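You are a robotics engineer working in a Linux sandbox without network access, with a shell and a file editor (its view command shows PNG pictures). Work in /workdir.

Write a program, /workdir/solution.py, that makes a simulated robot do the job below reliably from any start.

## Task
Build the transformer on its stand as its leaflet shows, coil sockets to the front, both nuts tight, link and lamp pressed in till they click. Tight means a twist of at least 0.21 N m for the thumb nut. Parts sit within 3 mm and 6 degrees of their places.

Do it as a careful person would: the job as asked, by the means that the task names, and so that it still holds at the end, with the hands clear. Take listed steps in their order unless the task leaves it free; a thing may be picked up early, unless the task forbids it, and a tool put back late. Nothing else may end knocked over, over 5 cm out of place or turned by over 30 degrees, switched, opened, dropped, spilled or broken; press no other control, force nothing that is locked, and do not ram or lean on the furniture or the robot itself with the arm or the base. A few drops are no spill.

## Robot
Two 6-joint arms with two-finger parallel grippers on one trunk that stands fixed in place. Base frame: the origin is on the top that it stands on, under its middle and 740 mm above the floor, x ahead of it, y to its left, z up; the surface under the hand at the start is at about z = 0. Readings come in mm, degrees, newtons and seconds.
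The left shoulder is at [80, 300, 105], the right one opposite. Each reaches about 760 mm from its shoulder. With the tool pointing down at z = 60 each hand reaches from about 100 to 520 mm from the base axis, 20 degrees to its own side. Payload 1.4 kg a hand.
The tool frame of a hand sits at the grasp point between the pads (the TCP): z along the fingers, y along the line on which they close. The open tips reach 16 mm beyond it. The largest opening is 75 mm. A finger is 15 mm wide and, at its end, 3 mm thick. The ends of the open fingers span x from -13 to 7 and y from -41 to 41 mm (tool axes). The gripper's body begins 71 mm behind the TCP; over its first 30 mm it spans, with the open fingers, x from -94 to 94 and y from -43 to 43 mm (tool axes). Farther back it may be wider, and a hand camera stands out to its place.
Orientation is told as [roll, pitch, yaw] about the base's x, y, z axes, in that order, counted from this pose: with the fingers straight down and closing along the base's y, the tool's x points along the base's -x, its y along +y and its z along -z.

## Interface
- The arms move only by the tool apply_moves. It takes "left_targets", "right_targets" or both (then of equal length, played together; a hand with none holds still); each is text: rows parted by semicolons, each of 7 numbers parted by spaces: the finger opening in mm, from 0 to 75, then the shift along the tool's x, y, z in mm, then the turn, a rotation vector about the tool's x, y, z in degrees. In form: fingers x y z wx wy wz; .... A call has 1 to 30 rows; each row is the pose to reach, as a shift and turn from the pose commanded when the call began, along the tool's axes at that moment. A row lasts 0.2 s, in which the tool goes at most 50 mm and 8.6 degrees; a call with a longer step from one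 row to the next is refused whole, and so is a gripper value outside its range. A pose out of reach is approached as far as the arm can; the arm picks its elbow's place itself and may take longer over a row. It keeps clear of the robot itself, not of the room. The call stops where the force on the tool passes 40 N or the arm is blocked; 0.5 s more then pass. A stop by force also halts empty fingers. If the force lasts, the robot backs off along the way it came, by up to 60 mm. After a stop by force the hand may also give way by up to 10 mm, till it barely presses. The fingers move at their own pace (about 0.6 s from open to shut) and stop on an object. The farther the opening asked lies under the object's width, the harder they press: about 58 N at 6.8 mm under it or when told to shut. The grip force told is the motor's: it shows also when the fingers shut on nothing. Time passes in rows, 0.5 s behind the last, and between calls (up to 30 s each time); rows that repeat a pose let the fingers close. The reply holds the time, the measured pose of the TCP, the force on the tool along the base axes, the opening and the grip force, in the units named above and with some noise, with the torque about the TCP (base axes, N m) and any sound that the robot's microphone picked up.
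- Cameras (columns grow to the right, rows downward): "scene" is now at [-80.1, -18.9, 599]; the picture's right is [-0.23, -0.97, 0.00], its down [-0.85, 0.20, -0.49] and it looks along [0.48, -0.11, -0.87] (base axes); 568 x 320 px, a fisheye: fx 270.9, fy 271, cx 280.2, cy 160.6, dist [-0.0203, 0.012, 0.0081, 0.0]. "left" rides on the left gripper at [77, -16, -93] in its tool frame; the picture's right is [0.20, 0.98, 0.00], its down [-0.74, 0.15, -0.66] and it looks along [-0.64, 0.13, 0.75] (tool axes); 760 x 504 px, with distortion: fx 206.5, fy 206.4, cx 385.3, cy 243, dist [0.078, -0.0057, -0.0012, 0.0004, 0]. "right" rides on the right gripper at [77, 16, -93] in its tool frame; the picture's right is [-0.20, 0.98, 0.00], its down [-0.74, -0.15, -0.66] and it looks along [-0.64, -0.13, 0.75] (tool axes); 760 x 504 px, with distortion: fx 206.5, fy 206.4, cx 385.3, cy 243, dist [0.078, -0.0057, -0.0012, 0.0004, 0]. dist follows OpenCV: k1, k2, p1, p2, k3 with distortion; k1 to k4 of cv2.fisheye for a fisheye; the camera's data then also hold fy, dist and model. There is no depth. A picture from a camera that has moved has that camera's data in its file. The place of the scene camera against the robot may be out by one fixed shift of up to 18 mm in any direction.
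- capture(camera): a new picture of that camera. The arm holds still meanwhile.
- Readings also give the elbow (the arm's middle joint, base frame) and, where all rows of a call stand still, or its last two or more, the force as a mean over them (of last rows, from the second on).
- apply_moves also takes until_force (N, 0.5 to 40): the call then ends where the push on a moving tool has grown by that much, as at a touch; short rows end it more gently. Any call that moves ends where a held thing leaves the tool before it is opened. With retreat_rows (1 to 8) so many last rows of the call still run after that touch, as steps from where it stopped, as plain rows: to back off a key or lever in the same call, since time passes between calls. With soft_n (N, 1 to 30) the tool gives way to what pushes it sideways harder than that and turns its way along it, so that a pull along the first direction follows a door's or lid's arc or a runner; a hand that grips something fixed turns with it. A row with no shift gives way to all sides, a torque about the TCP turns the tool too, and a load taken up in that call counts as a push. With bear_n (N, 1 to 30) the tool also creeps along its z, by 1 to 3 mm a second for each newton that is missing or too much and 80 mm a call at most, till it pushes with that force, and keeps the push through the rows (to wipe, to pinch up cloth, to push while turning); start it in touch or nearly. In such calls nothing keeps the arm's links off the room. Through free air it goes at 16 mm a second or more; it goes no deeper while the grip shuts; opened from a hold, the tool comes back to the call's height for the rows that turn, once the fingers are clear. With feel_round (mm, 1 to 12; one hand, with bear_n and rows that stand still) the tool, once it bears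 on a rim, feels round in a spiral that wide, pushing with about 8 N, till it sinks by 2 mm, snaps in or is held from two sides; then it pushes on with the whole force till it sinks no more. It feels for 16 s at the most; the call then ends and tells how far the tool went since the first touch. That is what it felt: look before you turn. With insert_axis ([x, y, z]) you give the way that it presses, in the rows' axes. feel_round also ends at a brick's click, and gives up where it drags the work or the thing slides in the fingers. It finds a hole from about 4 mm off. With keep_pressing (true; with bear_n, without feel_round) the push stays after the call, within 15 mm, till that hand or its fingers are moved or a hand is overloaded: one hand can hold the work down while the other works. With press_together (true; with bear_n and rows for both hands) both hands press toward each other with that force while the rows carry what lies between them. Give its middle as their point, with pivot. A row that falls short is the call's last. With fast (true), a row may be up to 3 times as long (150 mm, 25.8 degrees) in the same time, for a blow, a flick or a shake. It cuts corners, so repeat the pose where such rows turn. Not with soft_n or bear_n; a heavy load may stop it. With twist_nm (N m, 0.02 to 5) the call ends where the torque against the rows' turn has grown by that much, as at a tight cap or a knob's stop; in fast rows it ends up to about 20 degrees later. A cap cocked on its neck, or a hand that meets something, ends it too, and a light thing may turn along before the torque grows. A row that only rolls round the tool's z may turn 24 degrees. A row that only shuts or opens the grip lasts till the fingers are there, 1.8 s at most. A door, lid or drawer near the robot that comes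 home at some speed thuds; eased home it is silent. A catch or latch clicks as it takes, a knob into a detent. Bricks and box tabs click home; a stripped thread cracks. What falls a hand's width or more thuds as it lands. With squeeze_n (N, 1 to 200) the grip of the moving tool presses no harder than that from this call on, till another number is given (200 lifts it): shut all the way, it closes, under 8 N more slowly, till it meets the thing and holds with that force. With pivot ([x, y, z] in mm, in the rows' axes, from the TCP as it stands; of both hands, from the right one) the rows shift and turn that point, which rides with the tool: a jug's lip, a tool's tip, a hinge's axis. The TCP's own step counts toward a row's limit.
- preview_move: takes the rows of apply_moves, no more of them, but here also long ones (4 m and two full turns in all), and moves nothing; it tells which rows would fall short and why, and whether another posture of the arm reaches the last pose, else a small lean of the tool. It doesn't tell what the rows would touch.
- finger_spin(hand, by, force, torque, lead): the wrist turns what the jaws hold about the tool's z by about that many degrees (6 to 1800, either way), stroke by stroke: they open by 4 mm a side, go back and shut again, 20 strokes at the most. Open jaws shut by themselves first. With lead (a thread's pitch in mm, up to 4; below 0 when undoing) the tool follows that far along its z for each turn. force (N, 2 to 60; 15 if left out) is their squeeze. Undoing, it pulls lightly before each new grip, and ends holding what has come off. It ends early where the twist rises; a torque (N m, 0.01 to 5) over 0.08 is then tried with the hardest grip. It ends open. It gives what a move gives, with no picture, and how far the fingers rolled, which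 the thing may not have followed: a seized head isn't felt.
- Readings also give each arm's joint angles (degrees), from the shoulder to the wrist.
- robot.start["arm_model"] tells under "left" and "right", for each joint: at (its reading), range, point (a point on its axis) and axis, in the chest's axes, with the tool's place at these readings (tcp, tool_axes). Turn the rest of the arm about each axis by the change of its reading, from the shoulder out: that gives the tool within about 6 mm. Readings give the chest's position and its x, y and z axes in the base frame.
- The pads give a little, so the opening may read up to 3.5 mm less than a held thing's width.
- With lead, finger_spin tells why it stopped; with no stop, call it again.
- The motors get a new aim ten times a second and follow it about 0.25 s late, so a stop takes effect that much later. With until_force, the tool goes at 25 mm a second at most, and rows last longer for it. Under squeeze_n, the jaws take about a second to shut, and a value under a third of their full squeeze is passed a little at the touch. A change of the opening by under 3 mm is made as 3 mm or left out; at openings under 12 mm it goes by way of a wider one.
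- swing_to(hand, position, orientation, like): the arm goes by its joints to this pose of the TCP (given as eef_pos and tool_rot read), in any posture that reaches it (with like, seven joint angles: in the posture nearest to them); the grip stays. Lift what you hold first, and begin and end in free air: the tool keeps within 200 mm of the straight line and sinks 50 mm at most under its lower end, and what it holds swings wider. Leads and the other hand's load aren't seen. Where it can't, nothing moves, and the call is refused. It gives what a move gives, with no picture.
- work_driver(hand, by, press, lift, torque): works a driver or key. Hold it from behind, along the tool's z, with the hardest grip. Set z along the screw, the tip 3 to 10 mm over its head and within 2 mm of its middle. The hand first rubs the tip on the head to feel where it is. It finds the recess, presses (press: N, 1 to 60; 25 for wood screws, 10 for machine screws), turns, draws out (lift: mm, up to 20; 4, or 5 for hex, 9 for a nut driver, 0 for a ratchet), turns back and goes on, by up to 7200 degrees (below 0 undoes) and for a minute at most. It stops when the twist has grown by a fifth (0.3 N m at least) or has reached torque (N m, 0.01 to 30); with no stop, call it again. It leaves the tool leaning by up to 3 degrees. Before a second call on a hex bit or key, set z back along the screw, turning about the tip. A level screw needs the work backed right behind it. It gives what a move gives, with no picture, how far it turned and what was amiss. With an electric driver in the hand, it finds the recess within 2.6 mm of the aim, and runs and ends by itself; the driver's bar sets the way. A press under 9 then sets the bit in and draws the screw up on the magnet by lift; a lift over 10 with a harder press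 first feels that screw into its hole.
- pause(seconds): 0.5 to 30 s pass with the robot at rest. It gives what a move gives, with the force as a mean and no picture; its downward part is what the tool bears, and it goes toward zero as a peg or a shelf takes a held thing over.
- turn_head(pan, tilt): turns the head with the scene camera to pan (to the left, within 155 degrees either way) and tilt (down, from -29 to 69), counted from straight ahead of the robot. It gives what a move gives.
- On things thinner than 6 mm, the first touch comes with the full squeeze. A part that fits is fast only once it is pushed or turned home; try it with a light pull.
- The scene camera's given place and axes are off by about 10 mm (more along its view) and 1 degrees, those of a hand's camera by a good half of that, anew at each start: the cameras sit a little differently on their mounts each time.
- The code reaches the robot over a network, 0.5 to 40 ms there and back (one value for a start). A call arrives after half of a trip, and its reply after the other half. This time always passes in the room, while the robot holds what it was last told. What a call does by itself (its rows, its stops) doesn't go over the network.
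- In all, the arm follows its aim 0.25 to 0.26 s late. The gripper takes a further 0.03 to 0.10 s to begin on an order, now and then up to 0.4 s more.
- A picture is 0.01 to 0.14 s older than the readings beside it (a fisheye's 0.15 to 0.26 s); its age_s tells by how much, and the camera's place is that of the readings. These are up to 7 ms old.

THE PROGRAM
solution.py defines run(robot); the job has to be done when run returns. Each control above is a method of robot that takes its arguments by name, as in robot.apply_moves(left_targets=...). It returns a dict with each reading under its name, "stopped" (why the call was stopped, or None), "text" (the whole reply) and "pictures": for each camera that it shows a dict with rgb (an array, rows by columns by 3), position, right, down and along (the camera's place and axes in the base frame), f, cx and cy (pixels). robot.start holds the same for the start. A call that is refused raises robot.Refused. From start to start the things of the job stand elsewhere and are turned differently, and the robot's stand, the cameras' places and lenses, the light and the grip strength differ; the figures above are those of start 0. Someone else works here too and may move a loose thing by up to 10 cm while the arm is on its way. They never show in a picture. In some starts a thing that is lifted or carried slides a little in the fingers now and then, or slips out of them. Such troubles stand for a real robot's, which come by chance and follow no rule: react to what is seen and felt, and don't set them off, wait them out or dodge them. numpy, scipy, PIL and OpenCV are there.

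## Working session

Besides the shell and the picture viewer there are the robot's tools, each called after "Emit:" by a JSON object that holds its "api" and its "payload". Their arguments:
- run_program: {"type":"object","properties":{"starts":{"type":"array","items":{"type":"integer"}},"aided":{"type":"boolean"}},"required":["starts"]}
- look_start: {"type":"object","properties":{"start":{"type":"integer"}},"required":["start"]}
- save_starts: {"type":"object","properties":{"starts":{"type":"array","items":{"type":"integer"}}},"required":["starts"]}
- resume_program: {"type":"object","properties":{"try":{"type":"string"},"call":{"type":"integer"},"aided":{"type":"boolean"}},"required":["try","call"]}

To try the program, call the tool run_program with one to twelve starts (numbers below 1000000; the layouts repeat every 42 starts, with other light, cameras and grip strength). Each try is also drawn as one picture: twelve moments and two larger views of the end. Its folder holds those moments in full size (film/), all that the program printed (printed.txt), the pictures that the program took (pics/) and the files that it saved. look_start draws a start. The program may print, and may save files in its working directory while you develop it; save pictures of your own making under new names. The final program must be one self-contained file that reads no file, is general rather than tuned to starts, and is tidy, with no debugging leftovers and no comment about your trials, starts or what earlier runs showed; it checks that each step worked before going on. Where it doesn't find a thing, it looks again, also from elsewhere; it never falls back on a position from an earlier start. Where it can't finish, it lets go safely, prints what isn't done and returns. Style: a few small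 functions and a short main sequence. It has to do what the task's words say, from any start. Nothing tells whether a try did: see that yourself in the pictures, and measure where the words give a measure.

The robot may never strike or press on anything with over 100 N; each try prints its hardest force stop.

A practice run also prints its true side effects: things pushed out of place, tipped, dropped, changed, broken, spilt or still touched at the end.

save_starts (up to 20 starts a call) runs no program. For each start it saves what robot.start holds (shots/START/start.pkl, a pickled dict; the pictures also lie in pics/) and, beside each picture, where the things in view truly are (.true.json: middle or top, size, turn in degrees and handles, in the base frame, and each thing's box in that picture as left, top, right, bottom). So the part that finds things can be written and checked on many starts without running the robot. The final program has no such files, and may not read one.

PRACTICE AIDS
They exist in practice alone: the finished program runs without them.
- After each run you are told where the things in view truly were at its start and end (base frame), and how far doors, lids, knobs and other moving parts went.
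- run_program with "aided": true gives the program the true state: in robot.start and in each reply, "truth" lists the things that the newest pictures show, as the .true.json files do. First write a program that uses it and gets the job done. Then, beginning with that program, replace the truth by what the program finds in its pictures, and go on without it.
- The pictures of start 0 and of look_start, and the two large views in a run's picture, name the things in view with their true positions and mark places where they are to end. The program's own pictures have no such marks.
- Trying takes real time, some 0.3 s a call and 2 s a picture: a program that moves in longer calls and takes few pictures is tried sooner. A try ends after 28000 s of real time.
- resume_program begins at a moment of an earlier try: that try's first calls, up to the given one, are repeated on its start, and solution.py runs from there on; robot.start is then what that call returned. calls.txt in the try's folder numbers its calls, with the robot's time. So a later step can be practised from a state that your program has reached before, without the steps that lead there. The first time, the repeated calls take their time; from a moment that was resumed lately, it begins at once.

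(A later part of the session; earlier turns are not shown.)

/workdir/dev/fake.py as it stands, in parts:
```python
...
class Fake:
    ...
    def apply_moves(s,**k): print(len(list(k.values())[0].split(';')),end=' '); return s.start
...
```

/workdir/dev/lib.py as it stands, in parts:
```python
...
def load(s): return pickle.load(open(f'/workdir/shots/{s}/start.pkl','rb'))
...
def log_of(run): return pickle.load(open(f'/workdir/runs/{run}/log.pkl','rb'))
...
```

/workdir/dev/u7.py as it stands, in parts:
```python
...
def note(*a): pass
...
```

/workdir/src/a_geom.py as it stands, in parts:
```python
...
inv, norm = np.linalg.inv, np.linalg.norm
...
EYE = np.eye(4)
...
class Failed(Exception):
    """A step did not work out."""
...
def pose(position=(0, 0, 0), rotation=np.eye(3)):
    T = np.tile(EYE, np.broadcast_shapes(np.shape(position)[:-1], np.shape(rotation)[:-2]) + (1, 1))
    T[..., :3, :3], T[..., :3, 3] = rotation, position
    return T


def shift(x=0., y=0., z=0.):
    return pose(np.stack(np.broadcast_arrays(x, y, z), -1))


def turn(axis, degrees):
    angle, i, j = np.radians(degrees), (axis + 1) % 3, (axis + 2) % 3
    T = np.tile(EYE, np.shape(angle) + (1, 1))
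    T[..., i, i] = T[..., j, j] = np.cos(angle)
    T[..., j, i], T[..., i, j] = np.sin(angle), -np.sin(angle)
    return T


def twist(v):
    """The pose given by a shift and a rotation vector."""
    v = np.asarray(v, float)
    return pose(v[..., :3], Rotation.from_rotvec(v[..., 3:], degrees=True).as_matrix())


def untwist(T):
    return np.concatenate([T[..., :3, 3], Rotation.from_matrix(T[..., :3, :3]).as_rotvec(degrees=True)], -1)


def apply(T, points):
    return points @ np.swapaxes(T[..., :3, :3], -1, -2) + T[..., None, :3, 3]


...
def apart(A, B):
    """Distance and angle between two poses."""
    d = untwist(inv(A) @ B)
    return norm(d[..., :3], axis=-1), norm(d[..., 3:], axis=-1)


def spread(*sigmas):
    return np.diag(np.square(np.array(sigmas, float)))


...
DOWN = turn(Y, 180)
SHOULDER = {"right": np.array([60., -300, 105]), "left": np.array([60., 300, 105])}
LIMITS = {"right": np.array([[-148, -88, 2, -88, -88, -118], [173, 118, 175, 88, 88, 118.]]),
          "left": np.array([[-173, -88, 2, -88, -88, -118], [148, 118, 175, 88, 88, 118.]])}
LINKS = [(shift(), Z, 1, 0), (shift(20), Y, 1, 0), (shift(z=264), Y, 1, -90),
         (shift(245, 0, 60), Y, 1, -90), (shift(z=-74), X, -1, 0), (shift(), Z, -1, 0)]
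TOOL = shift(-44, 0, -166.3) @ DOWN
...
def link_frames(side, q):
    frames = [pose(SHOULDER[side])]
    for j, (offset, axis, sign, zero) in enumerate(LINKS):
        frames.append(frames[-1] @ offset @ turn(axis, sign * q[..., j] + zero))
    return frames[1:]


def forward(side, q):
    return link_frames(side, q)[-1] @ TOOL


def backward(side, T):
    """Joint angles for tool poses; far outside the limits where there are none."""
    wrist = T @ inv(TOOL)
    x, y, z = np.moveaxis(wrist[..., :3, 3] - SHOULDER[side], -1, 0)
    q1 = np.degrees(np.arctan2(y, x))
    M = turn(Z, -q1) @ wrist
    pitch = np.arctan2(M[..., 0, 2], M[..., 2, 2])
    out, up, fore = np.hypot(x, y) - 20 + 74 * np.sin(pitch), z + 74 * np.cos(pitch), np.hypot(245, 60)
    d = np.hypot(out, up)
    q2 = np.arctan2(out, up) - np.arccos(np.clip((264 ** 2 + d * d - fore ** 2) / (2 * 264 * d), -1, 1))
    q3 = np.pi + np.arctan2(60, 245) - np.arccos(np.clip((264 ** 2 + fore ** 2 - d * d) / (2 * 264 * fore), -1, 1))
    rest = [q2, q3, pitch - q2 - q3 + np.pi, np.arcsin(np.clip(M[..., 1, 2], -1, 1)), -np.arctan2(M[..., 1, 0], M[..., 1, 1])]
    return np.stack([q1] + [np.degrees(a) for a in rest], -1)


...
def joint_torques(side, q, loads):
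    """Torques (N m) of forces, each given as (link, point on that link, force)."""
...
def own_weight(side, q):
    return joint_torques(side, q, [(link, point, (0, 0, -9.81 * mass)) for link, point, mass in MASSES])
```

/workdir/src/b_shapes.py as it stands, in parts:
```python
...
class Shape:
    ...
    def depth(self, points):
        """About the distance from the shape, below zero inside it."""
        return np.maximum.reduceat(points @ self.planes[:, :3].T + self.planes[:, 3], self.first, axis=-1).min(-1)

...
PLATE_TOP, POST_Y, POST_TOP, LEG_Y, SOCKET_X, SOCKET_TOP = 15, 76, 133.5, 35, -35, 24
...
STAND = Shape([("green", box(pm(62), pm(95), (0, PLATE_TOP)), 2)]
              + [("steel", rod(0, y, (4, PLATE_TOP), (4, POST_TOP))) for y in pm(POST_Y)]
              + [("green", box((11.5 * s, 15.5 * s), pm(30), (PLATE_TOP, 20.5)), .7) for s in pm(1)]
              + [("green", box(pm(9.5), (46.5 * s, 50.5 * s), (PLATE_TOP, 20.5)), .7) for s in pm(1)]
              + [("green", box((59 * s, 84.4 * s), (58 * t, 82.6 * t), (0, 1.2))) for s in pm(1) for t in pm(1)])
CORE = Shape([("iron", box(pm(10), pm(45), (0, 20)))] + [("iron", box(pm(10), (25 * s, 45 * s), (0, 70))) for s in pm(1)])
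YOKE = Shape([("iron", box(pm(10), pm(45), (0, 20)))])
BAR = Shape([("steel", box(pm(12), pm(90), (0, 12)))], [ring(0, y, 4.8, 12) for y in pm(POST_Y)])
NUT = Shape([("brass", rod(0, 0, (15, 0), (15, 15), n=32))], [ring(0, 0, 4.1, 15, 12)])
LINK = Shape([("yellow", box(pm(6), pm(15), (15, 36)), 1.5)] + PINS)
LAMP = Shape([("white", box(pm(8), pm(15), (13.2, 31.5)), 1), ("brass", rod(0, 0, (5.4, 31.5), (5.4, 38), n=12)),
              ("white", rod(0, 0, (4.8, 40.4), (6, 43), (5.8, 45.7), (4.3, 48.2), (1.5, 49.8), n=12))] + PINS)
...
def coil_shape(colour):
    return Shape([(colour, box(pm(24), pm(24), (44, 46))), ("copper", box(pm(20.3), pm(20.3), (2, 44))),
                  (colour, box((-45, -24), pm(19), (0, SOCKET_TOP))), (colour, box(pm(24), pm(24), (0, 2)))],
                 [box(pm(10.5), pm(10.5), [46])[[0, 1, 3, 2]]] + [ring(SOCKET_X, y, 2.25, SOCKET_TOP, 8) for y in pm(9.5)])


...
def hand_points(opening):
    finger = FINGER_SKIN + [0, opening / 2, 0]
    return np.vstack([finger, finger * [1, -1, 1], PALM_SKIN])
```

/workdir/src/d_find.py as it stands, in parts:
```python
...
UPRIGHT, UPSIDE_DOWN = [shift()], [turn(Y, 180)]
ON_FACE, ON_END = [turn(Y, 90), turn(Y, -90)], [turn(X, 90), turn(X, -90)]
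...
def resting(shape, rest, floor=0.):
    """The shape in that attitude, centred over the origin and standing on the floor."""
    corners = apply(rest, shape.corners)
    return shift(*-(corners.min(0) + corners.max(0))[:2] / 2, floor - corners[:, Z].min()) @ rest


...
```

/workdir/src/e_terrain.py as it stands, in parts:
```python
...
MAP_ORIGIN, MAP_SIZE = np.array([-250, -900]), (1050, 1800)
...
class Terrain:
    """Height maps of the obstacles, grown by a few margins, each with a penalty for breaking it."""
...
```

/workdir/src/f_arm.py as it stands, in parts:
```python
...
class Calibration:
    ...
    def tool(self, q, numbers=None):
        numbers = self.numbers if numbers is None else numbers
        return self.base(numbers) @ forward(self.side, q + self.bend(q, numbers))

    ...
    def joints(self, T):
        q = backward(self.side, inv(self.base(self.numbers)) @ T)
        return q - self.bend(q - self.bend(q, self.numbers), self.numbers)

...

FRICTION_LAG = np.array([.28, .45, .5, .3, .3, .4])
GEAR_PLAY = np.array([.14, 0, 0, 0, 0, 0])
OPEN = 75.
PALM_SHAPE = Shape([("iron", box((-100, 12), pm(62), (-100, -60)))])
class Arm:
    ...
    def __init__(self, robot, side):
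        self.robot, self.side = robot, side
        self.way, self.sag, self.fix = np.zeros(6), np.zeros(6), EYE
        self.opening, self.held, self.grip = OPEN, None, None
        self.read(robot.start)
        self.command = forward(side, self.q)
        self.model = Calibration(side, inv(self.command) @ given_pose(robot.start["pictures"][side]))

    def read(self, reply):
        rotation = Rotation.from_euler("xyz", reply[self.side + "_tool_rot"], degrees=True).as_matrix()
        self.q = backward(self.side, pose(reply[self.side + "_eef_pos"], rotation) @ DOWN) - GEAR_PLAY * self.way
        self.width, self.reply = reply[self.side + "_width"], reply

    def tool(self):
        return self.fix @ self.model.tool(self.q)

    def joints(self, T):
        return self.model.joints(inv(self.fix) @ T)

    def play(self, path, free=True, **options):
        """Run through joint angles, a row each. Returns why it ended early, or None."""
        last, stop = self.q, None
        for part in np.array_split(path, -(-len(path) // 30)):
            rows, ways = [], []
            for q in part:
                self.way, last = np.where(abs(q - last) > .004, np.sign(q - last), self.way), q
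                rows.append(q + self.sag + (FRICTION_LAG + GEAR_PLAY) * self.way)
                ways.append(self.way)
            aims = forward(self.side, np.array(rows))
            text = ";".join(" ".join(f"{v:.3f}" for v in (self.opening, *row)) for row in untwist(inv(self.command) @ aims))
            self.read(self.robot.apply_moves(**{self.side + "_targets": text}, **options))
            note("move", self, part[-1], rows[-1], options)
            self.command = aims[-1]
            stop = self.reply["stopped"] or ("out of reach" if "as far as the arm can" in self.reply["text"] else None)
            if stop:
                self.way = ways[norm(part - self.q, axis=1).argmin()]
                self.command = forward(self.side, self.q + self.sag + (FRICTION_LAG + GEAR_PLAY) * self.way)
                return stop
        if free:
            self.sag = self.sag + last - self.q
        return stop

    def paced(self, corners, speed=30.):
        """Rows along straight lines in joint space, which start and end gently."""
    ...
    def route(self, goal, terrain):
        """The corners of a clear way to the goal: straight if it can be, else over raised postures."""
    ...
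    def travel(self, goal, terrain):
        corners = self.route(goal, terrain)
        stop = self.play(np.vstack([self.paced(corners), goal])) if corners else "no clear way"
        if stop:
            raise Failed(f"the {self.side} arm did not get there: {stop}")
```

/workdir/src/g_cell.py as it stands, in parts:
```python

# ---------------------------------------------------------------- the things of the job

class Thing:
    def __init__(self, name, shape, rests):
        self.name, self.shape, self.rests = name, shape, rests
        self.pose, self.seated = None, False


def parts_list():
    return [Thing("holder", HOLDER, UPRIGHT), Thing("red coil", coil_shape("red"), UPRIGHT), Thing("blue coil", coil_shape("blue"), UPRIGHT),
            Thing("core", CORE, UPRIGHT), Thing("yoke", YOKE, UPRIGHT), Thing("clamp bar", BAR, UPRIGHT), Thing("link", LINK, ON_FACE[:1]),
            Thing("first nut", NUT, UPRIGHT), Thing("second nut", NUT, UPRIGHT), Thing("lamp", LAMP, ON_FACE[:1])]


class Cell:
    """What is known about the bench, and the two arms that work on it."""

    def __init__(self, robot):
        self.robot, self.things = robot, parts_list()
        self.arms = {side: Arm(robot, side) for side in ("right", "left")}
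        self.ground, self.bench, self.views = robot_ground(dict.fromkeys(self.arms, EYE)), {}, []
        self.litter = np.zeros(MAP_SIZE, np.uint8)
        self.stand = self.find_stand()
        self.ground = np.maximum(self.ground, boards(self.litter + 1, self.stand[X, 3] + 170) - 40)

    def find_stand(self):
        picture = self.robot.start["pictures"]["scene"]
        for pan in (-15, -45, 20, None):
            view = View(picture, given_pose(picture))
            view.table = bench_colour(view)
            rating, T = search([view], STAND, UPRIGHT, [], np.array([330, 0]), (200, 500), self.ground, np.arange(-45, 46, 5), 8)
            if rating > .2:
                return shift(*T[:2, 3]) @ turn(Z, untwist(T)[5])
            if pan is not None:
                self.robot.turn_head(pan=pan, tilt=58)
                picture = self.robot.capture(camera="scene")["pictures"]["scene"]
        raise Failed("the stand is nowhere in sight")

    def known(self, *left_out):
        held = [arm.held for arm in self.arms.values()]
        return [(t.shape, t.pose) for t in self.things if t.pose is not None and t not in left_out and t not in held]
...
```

```bash
cd /workdir/dev && cat > v2.py <<'E'
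from lib import *
import os
D={}
for run in sorted(os.listdir('../runs')):
    if run[:3] not in('008','009'): continue
    M=[l for l in log_of(run) if l[0]=='move']
    for side in('right','left'):
        m=[l for l in M if l[1]==side]
        m=[l for l,n in zip(m,m[1:]+[None]) if n is None or (n[5]!=l[5]).any()]
        D[run,side]=(np.array([l[3]-l[4]-GEAR_PLAY*l[6] for l in m]),np.array([l[6] for l in m]),np.array([own_weight(side,l[4]) for l in m]),np.array([l[4] for l in m]))
for j in range(6):
    print('joint',j)
    for k,(e,w,g,q) in D.items():
        A=np.c_[w[:,j],g[:,j]]
        x=np.linalg.lstsq(A,e[:,j],rcond=1e-6)[0]; r=e[:,j]-A@x
        A2=np.c_[A,np.ones(len(A))]; x2=np.linalg.lstsq(A2,e[:,j],rcond=1e-6)[0]
        if k[0][-1] in '561': print('  ',k,x,round(r.std(),2),x2,round((e[:,j]-A2@x2).std(),2),g[:,j].min().round(1),g[:,j].max().round(1)) if j in(2,3) and k[1]=='right' else None
    e,w,g,q=[np.vstack([d[i] for d in D.values()]) for i in range(4)]
    A=np.c_[w[:,j],g[:,j],np.ones(len(e))]; x=np.linalg.lstsq(A,e[:,j],rcond=1e-6)[0]; print(x,(e[:,j]-A@x).std(), e[:,j].std())
E
python v2.py; python - <<'E'
import pickle
L=pickle.load(open('/workdir/runs/009_start5/log.pkl','rb')); print(L[0][9]['text'])
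E
```

```text
joint 0
[ 0.22  0.   -0.01] 0.16530761551272496 0.2750217019181967
joint 1
[ 0.43  0.01 -0.04] 0.2757012378453046 0.5099808879215348
joint 2
   ('008_start1', 'right') [ 0.31 -0.  ] 0.2 [ 0.27 -0.34  1.84] 0.18 5.1 6.0
   ('008_start11', 'right') [ 0.36 -0.02] 0.15 [ 0.37 -0.05  0.14] 0.15 5.1 6.0
   ('008_start16', 'right') [ 0.42 -0.01] 0.34 [ 0.46 -0.7   3.83] 0.25 5.2 6.2
   ('009_start21', 'right') [0.42 0.01] 0.16 [ 0.42  0.16 -0.82] 0.16 5.2 6.2
   ('009_start31', 'right') [ 0.28 -0.05] 0.52 [ 0.23  0.51 -3.1 ] 0.49 5.2 6.2
   ('009_start36', 'right') [0.44 0.02] 0.11 [ 0.44  0.1  -0.42] 0.11 5.1 5.9
   ('009_start5', 'right') [ 0.36 -0.02] 0.33 [ 0.37 -0.12  0.56] 0.33 5.2 6.2
   ('009_start6', 'right') [ 0.28 -0.01] 0.19 [ 0.28 -0.48  2.51] 0.17 5.1 5.7
[ 0.32  0.11 -0.61] 0.4193294759870786 0.5300160399251517
joint 3
   ('008_start1', 'right') [ 0.15 -0.08] 0.11 [ 0.14 -0.13  0.04] 0.11 -0.1 0.8
   ('008_start11', 'right') [0.15 0.16] 0.15 [ 0.23 -0.18  0.2 ] 0.13 -0.0 0.8
   ('008_start16', 'right') [0.14 0.21] 0.2 [ 0.18  0.56 -0.25] 0.17 0.1 1.1
   ('009_start21', 'right') [ 0.38 -0.19] 0.17 [ 0.38 -0.46  0.22] 0.15 0.2 1.2
   ('009_start31', 'right') [0.36 0.21] 0.34 [ 0.44  0.76 -0.42] 0.31 0.1 1.1
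   ('009_start36', 'right') [ 0.14 -0.36] 0.13 [ 0.15 -0.19 -0.12] 0.12 -0.0 1.0
   ('009_start5', 'right') [0.29 0.06] 0.22 [ 0.32  0.28 -0.2 ] 0.21 0.1 1.2
   ('009_start6', 'right') [ 0.16 -0.07] 0.2 [ 0.18  0.19 -0.19] 0.19 0.2 1.0
[ 0.27 -0.09  0.02] 0.31467585305374196 0.418620028611501
joint 4
[ 0.3  -0.39 -0.02] 0.18587499051380807 0.3975463819448244
joint 5
[ 0.28 -0.24 -0.04] 0.20346808019698245 0.3472747177207336
clock: 4.3
left_eef_pos: [395.2, 295.3, 115.0]
left_tool_rot: [-0.4, 1.4, 0.0]
left_contact_force: [-0.3, -0.1, 0.5]
left_ft_torque: [0.01, -0.03, -0.01]
left_width: 75.0
left_grip_force: 0.1
left_joint angles: [0.5, 25.3, 0.0, 76.0, 80.0, 89.6, 0.5]
left_elbow: [193.2, 299.1, 343.8]
right_eef_pos: [410.6, 0.6, 189.5]
right_tool_rot: [34.0, -2.4, -6.3]
right_contact_force: [-4.5, -1.5, -1.4]
right_ft_torque: [-0.02, -0.04, 0.01]
right_width: 75.0
right_grip_force: 0.1
right_joint angles: [28.3, 31.6, 0.0, 56.6, 69.1, 63.9, 39.2]
right_elbow: [199.0, -225.2, 330.0]
right joints allow a turn about the tool's z of: [80.0, -160.0]
chest position: [0.1, 0.1, 105.1]
chest axes: [[1.0, 0.0, 0.0], [0.0, 1.0, 0.0], [0.0, 0.0, 1.0]]
head pan, tilt: [-16.8, 52.4]
```

```bash
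cd /workdir/dev && cat > v3.py <<'E'
from lib import *
import os
for run in sorted(os.listdir('../runs')):
    if run[:3] not in('009',): continue
    M=[l for l in log_of(run) if l[0]=='move']; st=load(int(run.split('start')[1]))
    for side in('right','left'):
        m=[l for l in M if l[1]==side]
        m=[l for l,n in zip(m,m[1:]+[None]) if n is None or (n[5]!=l[5]).any()]
        C=forward(side,np.array([l[3] for l in m])); q=np.array([l[4]+GEAR_PLAY*l[6] for l in m]); w=np.array([l[6] for l in m])
        T0=pose(st[side+'_eef_pos'],Rotation.from_euler('xyz',st[side+'_tool_rot'],degrees=True).as_matrix())@DOWN
        def res(x): return np.r_[(backward(side,pose(T0[:3,3]+x[:3],Rotation.from_rotvec(x[3:6],degrees=True).as_matrix())@DOWN@inv(T0)@C)-q-x[6:12]*w).ravel(),(x[6:12]-.3)*.3]
        s=least_squares(res,np.zeros(12)); print(run,side[0],T0[:3,3],T0[:3,3]+s.x[:3],s.x[3:6],s.x[6:],s.fun[:-6].reshape(-1,6).std(0))
E
python v3.py
```

```text
009_start18 r [ 397.7 -296.   120.3] [ 397.42 -296.22  120.22] [0.36 1.7  0.37] [0.17 0.3  0.3  0.28 0.27 0.23] [0.09 0.2  0.15 0.17 0.12 0.13]
009_start18 l [397.6 295.9 105.2] [398.03 295.63 104.34] [-0.44  0.79  0.05] [0.23 0.52 0.55 0.03 0.33 0.33] [0.05 0.35 0.58 0.39 0.19 0.2 ]
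009_start21 r [ 395.9 -296.8  123. ] [ 395.48 -296.88  123.06] [ 0.12  1.96 -0.26] [0.23 0.43 0.44 0.39 0.37 0.36] [0.12 0.12 0.15 0.2  0.16 0.18]
009_start21 l [394.  296.2 117.5] [393.4  296.16 117.  ] [-0.21  1.77  0.13] [0.21 0.43 0.32 0.31 0.25 0.42] [0.07 0.17 0.15 0.21 0.17 0.13]
009_start31 r [ 396.7 -295.6  121.8] [ 397.54 -294.7   121.77] [ 0.48  1.58 -0.06] [0.27 0.4  0.29 0.39 0.43 0.28] [0.12 0.13 0.37 0.3  0.16 0.14]
009_start31 l [397.5 296.2 115.7] [397.32 295.32 114.49] [-0.38  0.73  0.13] [0.24 0.58 0.33 0.26 0.51 0.29] [0.15 0.17 0.23 0.22 0.09 0.11]
009_start36 r [ 187.6 -628.2  118.8] [ 186.85 -628.25  119.42] [-0.51  0.53 -0.28] [0.23 0.33 0.43 0.16 0.2  0.38] [0.09 0.12 0.07 0.1  0.18 0.2 ]
009_start36 l [394.9 296.1 115.6] [396.02 296.07 116.62] [-0.06  1.58 -0.05] [0.22 0.59 0.25 0.28 0.44 0.23] [0.12 0.2  0.19 0.32 0.1  0.34]
009_start5 r [ 397.7 -296.   120.5] [ 397.62 -296.19  120.16] [ 0.31  1.54 -0.07] [0.24 0.47 0.32 0.27 0.45 0.33] [0.09 0.15 0.32 0.22 0.13 0.11]
009_start5 l [395.2 295.6 115. ] [396.15 296.05 115.03] [-0.37  1.33 -0.03] [0.15 0.56 0.18 0.34 0.32 0.38] [0.14 0.22 0.33 0.2  0.23 0.1 ]
009_start6 r [ 396.8 -295.8  120.8] [ 396.39 -295.73  120.5 ] [ 0.37  1.77 -0.  ] [0.12 0.21 0.26 0.16 0.33 0.22] [0.18 0.13 0.2  0.2  0.1  0.21]
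009_start6 l [398.2 296.  120.8] [398.18 295.23 120.89] [-0.38  0.52 -0.04] [0.19 0.47 0.23 0.45 0.34 0.23] [0.16 0.32 0.31 0.26 0.14 0.15]
```

```bash
cd /workdir && python - <<'E'
import re
def sub(f,a,b,n=1):
    s=open(f).read(); assert a in s,(f,a); open(f,'w').write(s.replace(a,b,n))
sub('src/a_geom.py','[[-148, -88, 2,','[[-148, -88, 24,'); sub('src/a_geom.py','[[-173, -88, 2,','[[-173, -88, 24,')
sub('src/a_geom.py','"""Joint angles for tool poses; far outside the limits where there are none."""','"""Joint angles for tool poses; outside the limits where there are none."""')
sub('src/a_geom.py','''def spread(''','''def above(T, height):
    return shift(z=height) @ T


def spread(''')
sub('src/f_arm.py','''    def play(self, path, free=True, **options):
        """Run through joint angles, a row each. Returns why it ended early, or None."""
        last, stop = self.q, None
        for part in np.array_split(path, -(-len(path) // 30)):
            rows, ways = [], []
            for q in part:
                self.way, last = np.where(abs(q - last) > .004, np.sign(q - last), self.way), q
                rows.append(q + self.sag + (FRICTION_LAG + GEAR_PLAY) * self.way)
                ways.append(self.way)
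            aims = forward(self.side, np.array(rows))
            text = ";".join(" ".join(f"{v:.3f}" for v in (self.opening, *row)) for row in untwist(inv(self.command) @ aims))
            self.read(self.robot.apply_moves(**{self.side + "_targets": text}, **options))
            note("move", self, part[-1], rows[-1], options)
            self.command = aims[-1]
            stop = self.reply["stopped"] or ("out of reach" if "as far as the arm can" in self.reply["text"] else None)
            if stop:
                self.way = ways[norm(part - self.q, axis=1).argmin()]
                self.command = forward(self.side, self.q + self.sag + (FRICTION_LAG + GEAR_PLAY) * self.way)
                return stop
        if free:
            self.sag = self.sag + last - self.q
        return stop
''','''    def lead(self, q):
        weight = (0, 0, 9.81 * self.held.mass * (self.held.pose is None) if self.held else 0)
        return self.sag + (FRICTION_LAG + GEAR_PLAY) * self.way + SOFTNESS * joint_torques(self.side, q, [(5, TOOL[:3, 3], weight)])

    def send(self, aims, **options):
        text = ";".join(" ".join(f"{v:.3f}" for v in (self.opening, *row)) for row in untwist(inv(self.command) @ aims))
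        self.read(self.robot.apply_moves(**{self.side + "_targets": text}, **options))
        self.command = aims[-1]
        return self.reply["stopped"] or ("out of reach" if "as far as the arm can" in self.reply["text"] else None)

    def play(self, path, free=True, **options):
        """Run through joint angles, a row each. Returns why it ended early, or None."""
        for part in np.array_split(path, -(-len(path) // 30)):
            rows, ways = [], []
            for q in part:
                self.way, self.aim = np.where(abs(q - self.aim) > .004, np.sign(q - self.aim), self.way), q
                rows.append(q + self.lead(q))
                ways.append(self.way)
            stop = self.send(forward(self.side, np.array(rows)), **options)
            note("move", self, part[-1], rows[-1], options)
            if stop:
                self.way, self.aim = ways[norm(part - self.q, axis=1).argmin()], self.q
                self.command = forward(self.side, self.q + self.lead(self.q))
                return stop
        if free:
            self.sag, self.aim = self.sag + self.aim - self.q, self.q
        return None

    def go(self, path, **options):
        stop = self.play(path, **options)
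        if stop:
            raise Failed(f"the {self.side} arm was stopped: {stop}")

    def fingers(self, opening, **options):
        self.opening = opening
        self.send(np.array([self.command] * 2), **options)
        note("move", self, self.aim, self.aim, options)

    def line(self, goal, step=6.):
        """Rows along the straight way to a tool pose."""
        start = self.fix @ self.model.tool(self.aim)
        far, turned = apart(start, goal)
        shares = np.linspace(0, 1, int(max(far / step, turned / 4)) + 2)[1:]
        return self.joints(start @ twist(np.outer(np.r_[shares, 1], untwist(inv(start) @ goal))))

    def settle(self, goal):
        """Come down onto a pose with every joint running one way, so that their friction acts the same each time."""
        q, higher = self.joints(np.array([goal, above(goal, 3)]))
        before = q + np.where(higher > q, 1, -1) * np.maximum(abs(higher - q), .25)
        self.go(np.vstack([self.line(above(goal, 3))[:-2], before, before, np.linspace(before, q, 4)[1:], q]))
''')
sub('src/f_arm.py','''        corners = self.route(goal, terrain)
        stop = self.play(np.vstack([self.paced(corners), goal])) if corners else "no clear way"
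        if stop:
            raise Failed(f"the {self.side} arm did not get there: {stop}")
''','''        corners = self.route(goal, terrain)
        if not corners:
            raise Failed(f"the {self.side} arm has no clear way")
        self.sag, self.fix = np.zeros(6), EYE
        self.go(np.vstack([self.paced(corners), goal]))
''')
sub('src/f_arm.py','''        self.command = forward(side, self.q)
''','''        self.aim, self.command = self.q, forward(side, self.q)
''')
sub('src/f_arm.py','OPEN = 75.','SOFTNESS = np.array([.3, .3, .3, 1., 1., 1.])\nOPEN = 75.')
sub('src/f_arm.py','FRICTION_LAG = np.array([.28, .45, .5, .3, .3, .4])','FRICTION_LAG = np.array([.22, .43, .35, .28, .32, .3])')
E
cat > /workdir/dev/v4.py <<'E'
from lib import *
# joint stiffness from the reckoned force: which lag goes with which torque
rows=[]
for run in ('009_start5','009_start21','009_start36'):
    for l in log_of(run):
        if l[0]=='move':
            s=l[1]; r=l[9]; q=l[4]+GEAR_PLAY*l[6]; F=np.array(r[s+'_contact_force']); M=np.array(r[s+'_ft_torque'])
            fr=link_frames(s,q); tau=joint_torques(s,q,[(5,TOOL[:3,3],F)])+np.array([LINKS[j][2]*fr[j][:3,LINKS[j][1]]@M for j in range(6)])
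            rows.append(np.r_[l[3]-q,tau,l[6]])
rows=np.array(rows)
for j in range(6):
    print(j,np.polyfit(rows[:,6+j],rows[:,j],1),np.corrcoef(rows[:,6+j],rows[:,j])[0,1],np.polyfit(rows[:,12+j],rows[:,6+j],1))
E
cd dev; python v4.py
```

```text
0 [-0.16 -0.02] -0.23674056568406934 [-0.13  0.05]
1 [ 0.16 -0.03] 0.1631558305329546 [0.13 0.02]
2 [-0.2   0.11] -0.49387195345068075 [-0.61  0.03]
3 [ 0.13 -0.16] 0.2683203802997923 [0.16 0.1 ]
4 [ 0.09 -0.01] 0.036234778434906606 [-0.02 -0.03]
5 [-0.67 -0.08] -0.24732487647279985 [-0.02 -0.02]
```

```bash
cd /workdir && python - <<'E'
s=open('src/g_cell.py').read()
i=s.index('class Cell:')
open('src/g_things.py','w').write('''

# ---------------------------------------------------------------- the things of the job

PAD = np.array([(x, 0, z) for x in np.arange(-19.5, 7) for z in np.arange(-19.5, 16) if x > .9 * z - 20])
CLEARANCE = 10


def grasps(shape, width, pinches):
    """Tool poses on a shape for pinches given as (centre, closing axis), and a cost that is high for a slight hold."""
    across = {X: turn(Z, 90), Y: EYE, Z: turn(X, 90)}
    ways = (turn(Y, np.arange(0, 360, 7.5))[:, None, None] @ turn(Z, [[0], [180]]) @ shift(z=-np.array([0, 3.5, 7, 10]))).reshape(-1, 4, 4)
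    tools = np.vstack([shift(*centre) @ across[axis] @ ways for centre, axis in pinches])
    tools = tools[[shape.depth(apply(T, hand_points(width + 4)[::2])).min() > 1.2 for T in tools]]
    touch = np.array([shape.depth(apply(T, PAD + [0, width / 2 - .8, 0])) < 0 for T in tools])
    centres = touch @ PAD / (touch.sum(1, keepdims=True) + 1e-9)
    hold = (touch * norm(PAD - centres[:, None], axis=-1)).sum(1) ** (1 / 3)
    keep = hold > .6 * hold.max()
    return tools[keep], 25 * (1 - hold[keep] / hold.max())


class Thing:
    """A part goes to its place on its mate; it must come down over the last entry mm and be within play mm sideways."""

    def __init__(self, name, shape, rests=UPRIGHT, mate=None, place=EYE, entry=0., play=1., width=0, pinches=(), turns=(0, 180), mass=0.):
        self.name, self.shape, self.mate, self.place, self.entry, self.play = name, shape, mate, place, entry, play
        self.rests, self.width, self.turns, self.mass = [resting(shape, rest) for rest in rests], width, turn(Z, turns), mass
        self.grips, self.slight = grasps(shape, width, pinches) if pinches else (None, None)
        self.pose, self.seated = None, False

    def target(self):
        return self.mate.pose @ self.place


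def parts_list(stand):
    """The parts in the order of the leaflet."""
    core = Thing("core", CORE, UPRIGHT, stand, shift(z=PLATE_TOP), 5.5, .8, 20, [((0, LEG_Y, 60), Y), ((0, 0, 10), X)], mass=.55)
    red, blue = (Thing(colour + " coil", coil_shape(colour), UPRIGHT, core, shift(0, y, 20), 50, .3, 48, [((0, 0, 42), X), ((0, 0, 42), Y)], [0], .2)
                 for colour, y in (("red", LEG_Y), ("blue", -LEG_Y)))
    yoke = Thing("yoke", YOKE, UPRIGHT, core, shift(z=70), 0, .8, 20, [((0, 0, 10), X)], mass=.27)
    bar = Thing("clamp bar", BAR, UPRIGHT, stand, shift(z=105), POST_TOP - 105, .4, 24, [((0, 0, 6), X)], mass=.15)
    nuts = [Thing(side + " nut", NUT, UPRIGHT, stand, shift(0, y, 117), POST_TOP - 117, .4, 30, [((0, 0, 7.5), Y)], range(0, 360, 15), .05)
            for side, y in (("left", POST_Y), ("right", -POST_Y))]
    link = Thing("link", LINK, ON_FACE[:1], red, shift(SOCKET_X, 0, SOCKET_TOP - 15), 15, .4, 30, [((0, 0, 26), Y)])
    lamp = Thing("lamp", LAMP, ON_FACE[:1], blue, shift(SOCKET_X, 0, SOCKET_TOP - 13.2), 13.2, .4, 30, [((0, 0, 22.5), Y)])
    return [core, red, blue, yoke, bar, *nuts, link, lamp]
''')
open('src/h_cell.py','w').write('\n\n'+s[i:])
import os; os.remove('src/g_cell.py')
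E
cat > dev/v5.py <<'E'
from lib import *
t=time.time(); P=parts_list(Thing('stand',STAND)); print(time.time()-t,len(hand_points(30)))
for p in P: print(p.name,len(p.grips),np.percentile(p.slight,[0,25,50,75,100]))
t=time.time(); T=Terrain(np.zeros(MAP_SIZE,np.float32),[(STAND,shift(300))],np.zeros(MAP_SIZE)); print(time.time()-t)
E
cd dev; python v5.py
```

```text
2.0968687534332275 2336
core 607 [0.   2.77 5.84 7.75 9.97]
red coil 507 [0.   3.21 4.7  7.05 9.89]
blue coil 507 [0.   3.21 4.7  7.05 9.89]
yoke 384 [0.   1.43 3.55 5.82 9.46]
clamp bar 348 [0.   1.4  4.45 6.91 9.75]
left nut 384 [0.   1.   1.29 1.43 2.3 ]
right nut 384 [0.   1.   1.29 1.43 2.3 ]
link 384 [0.   1.11 1.93 2.82 4.07]
lamp 384 [0.   0.39 0.73 1.81 3.05]
0.21515583992004395
```

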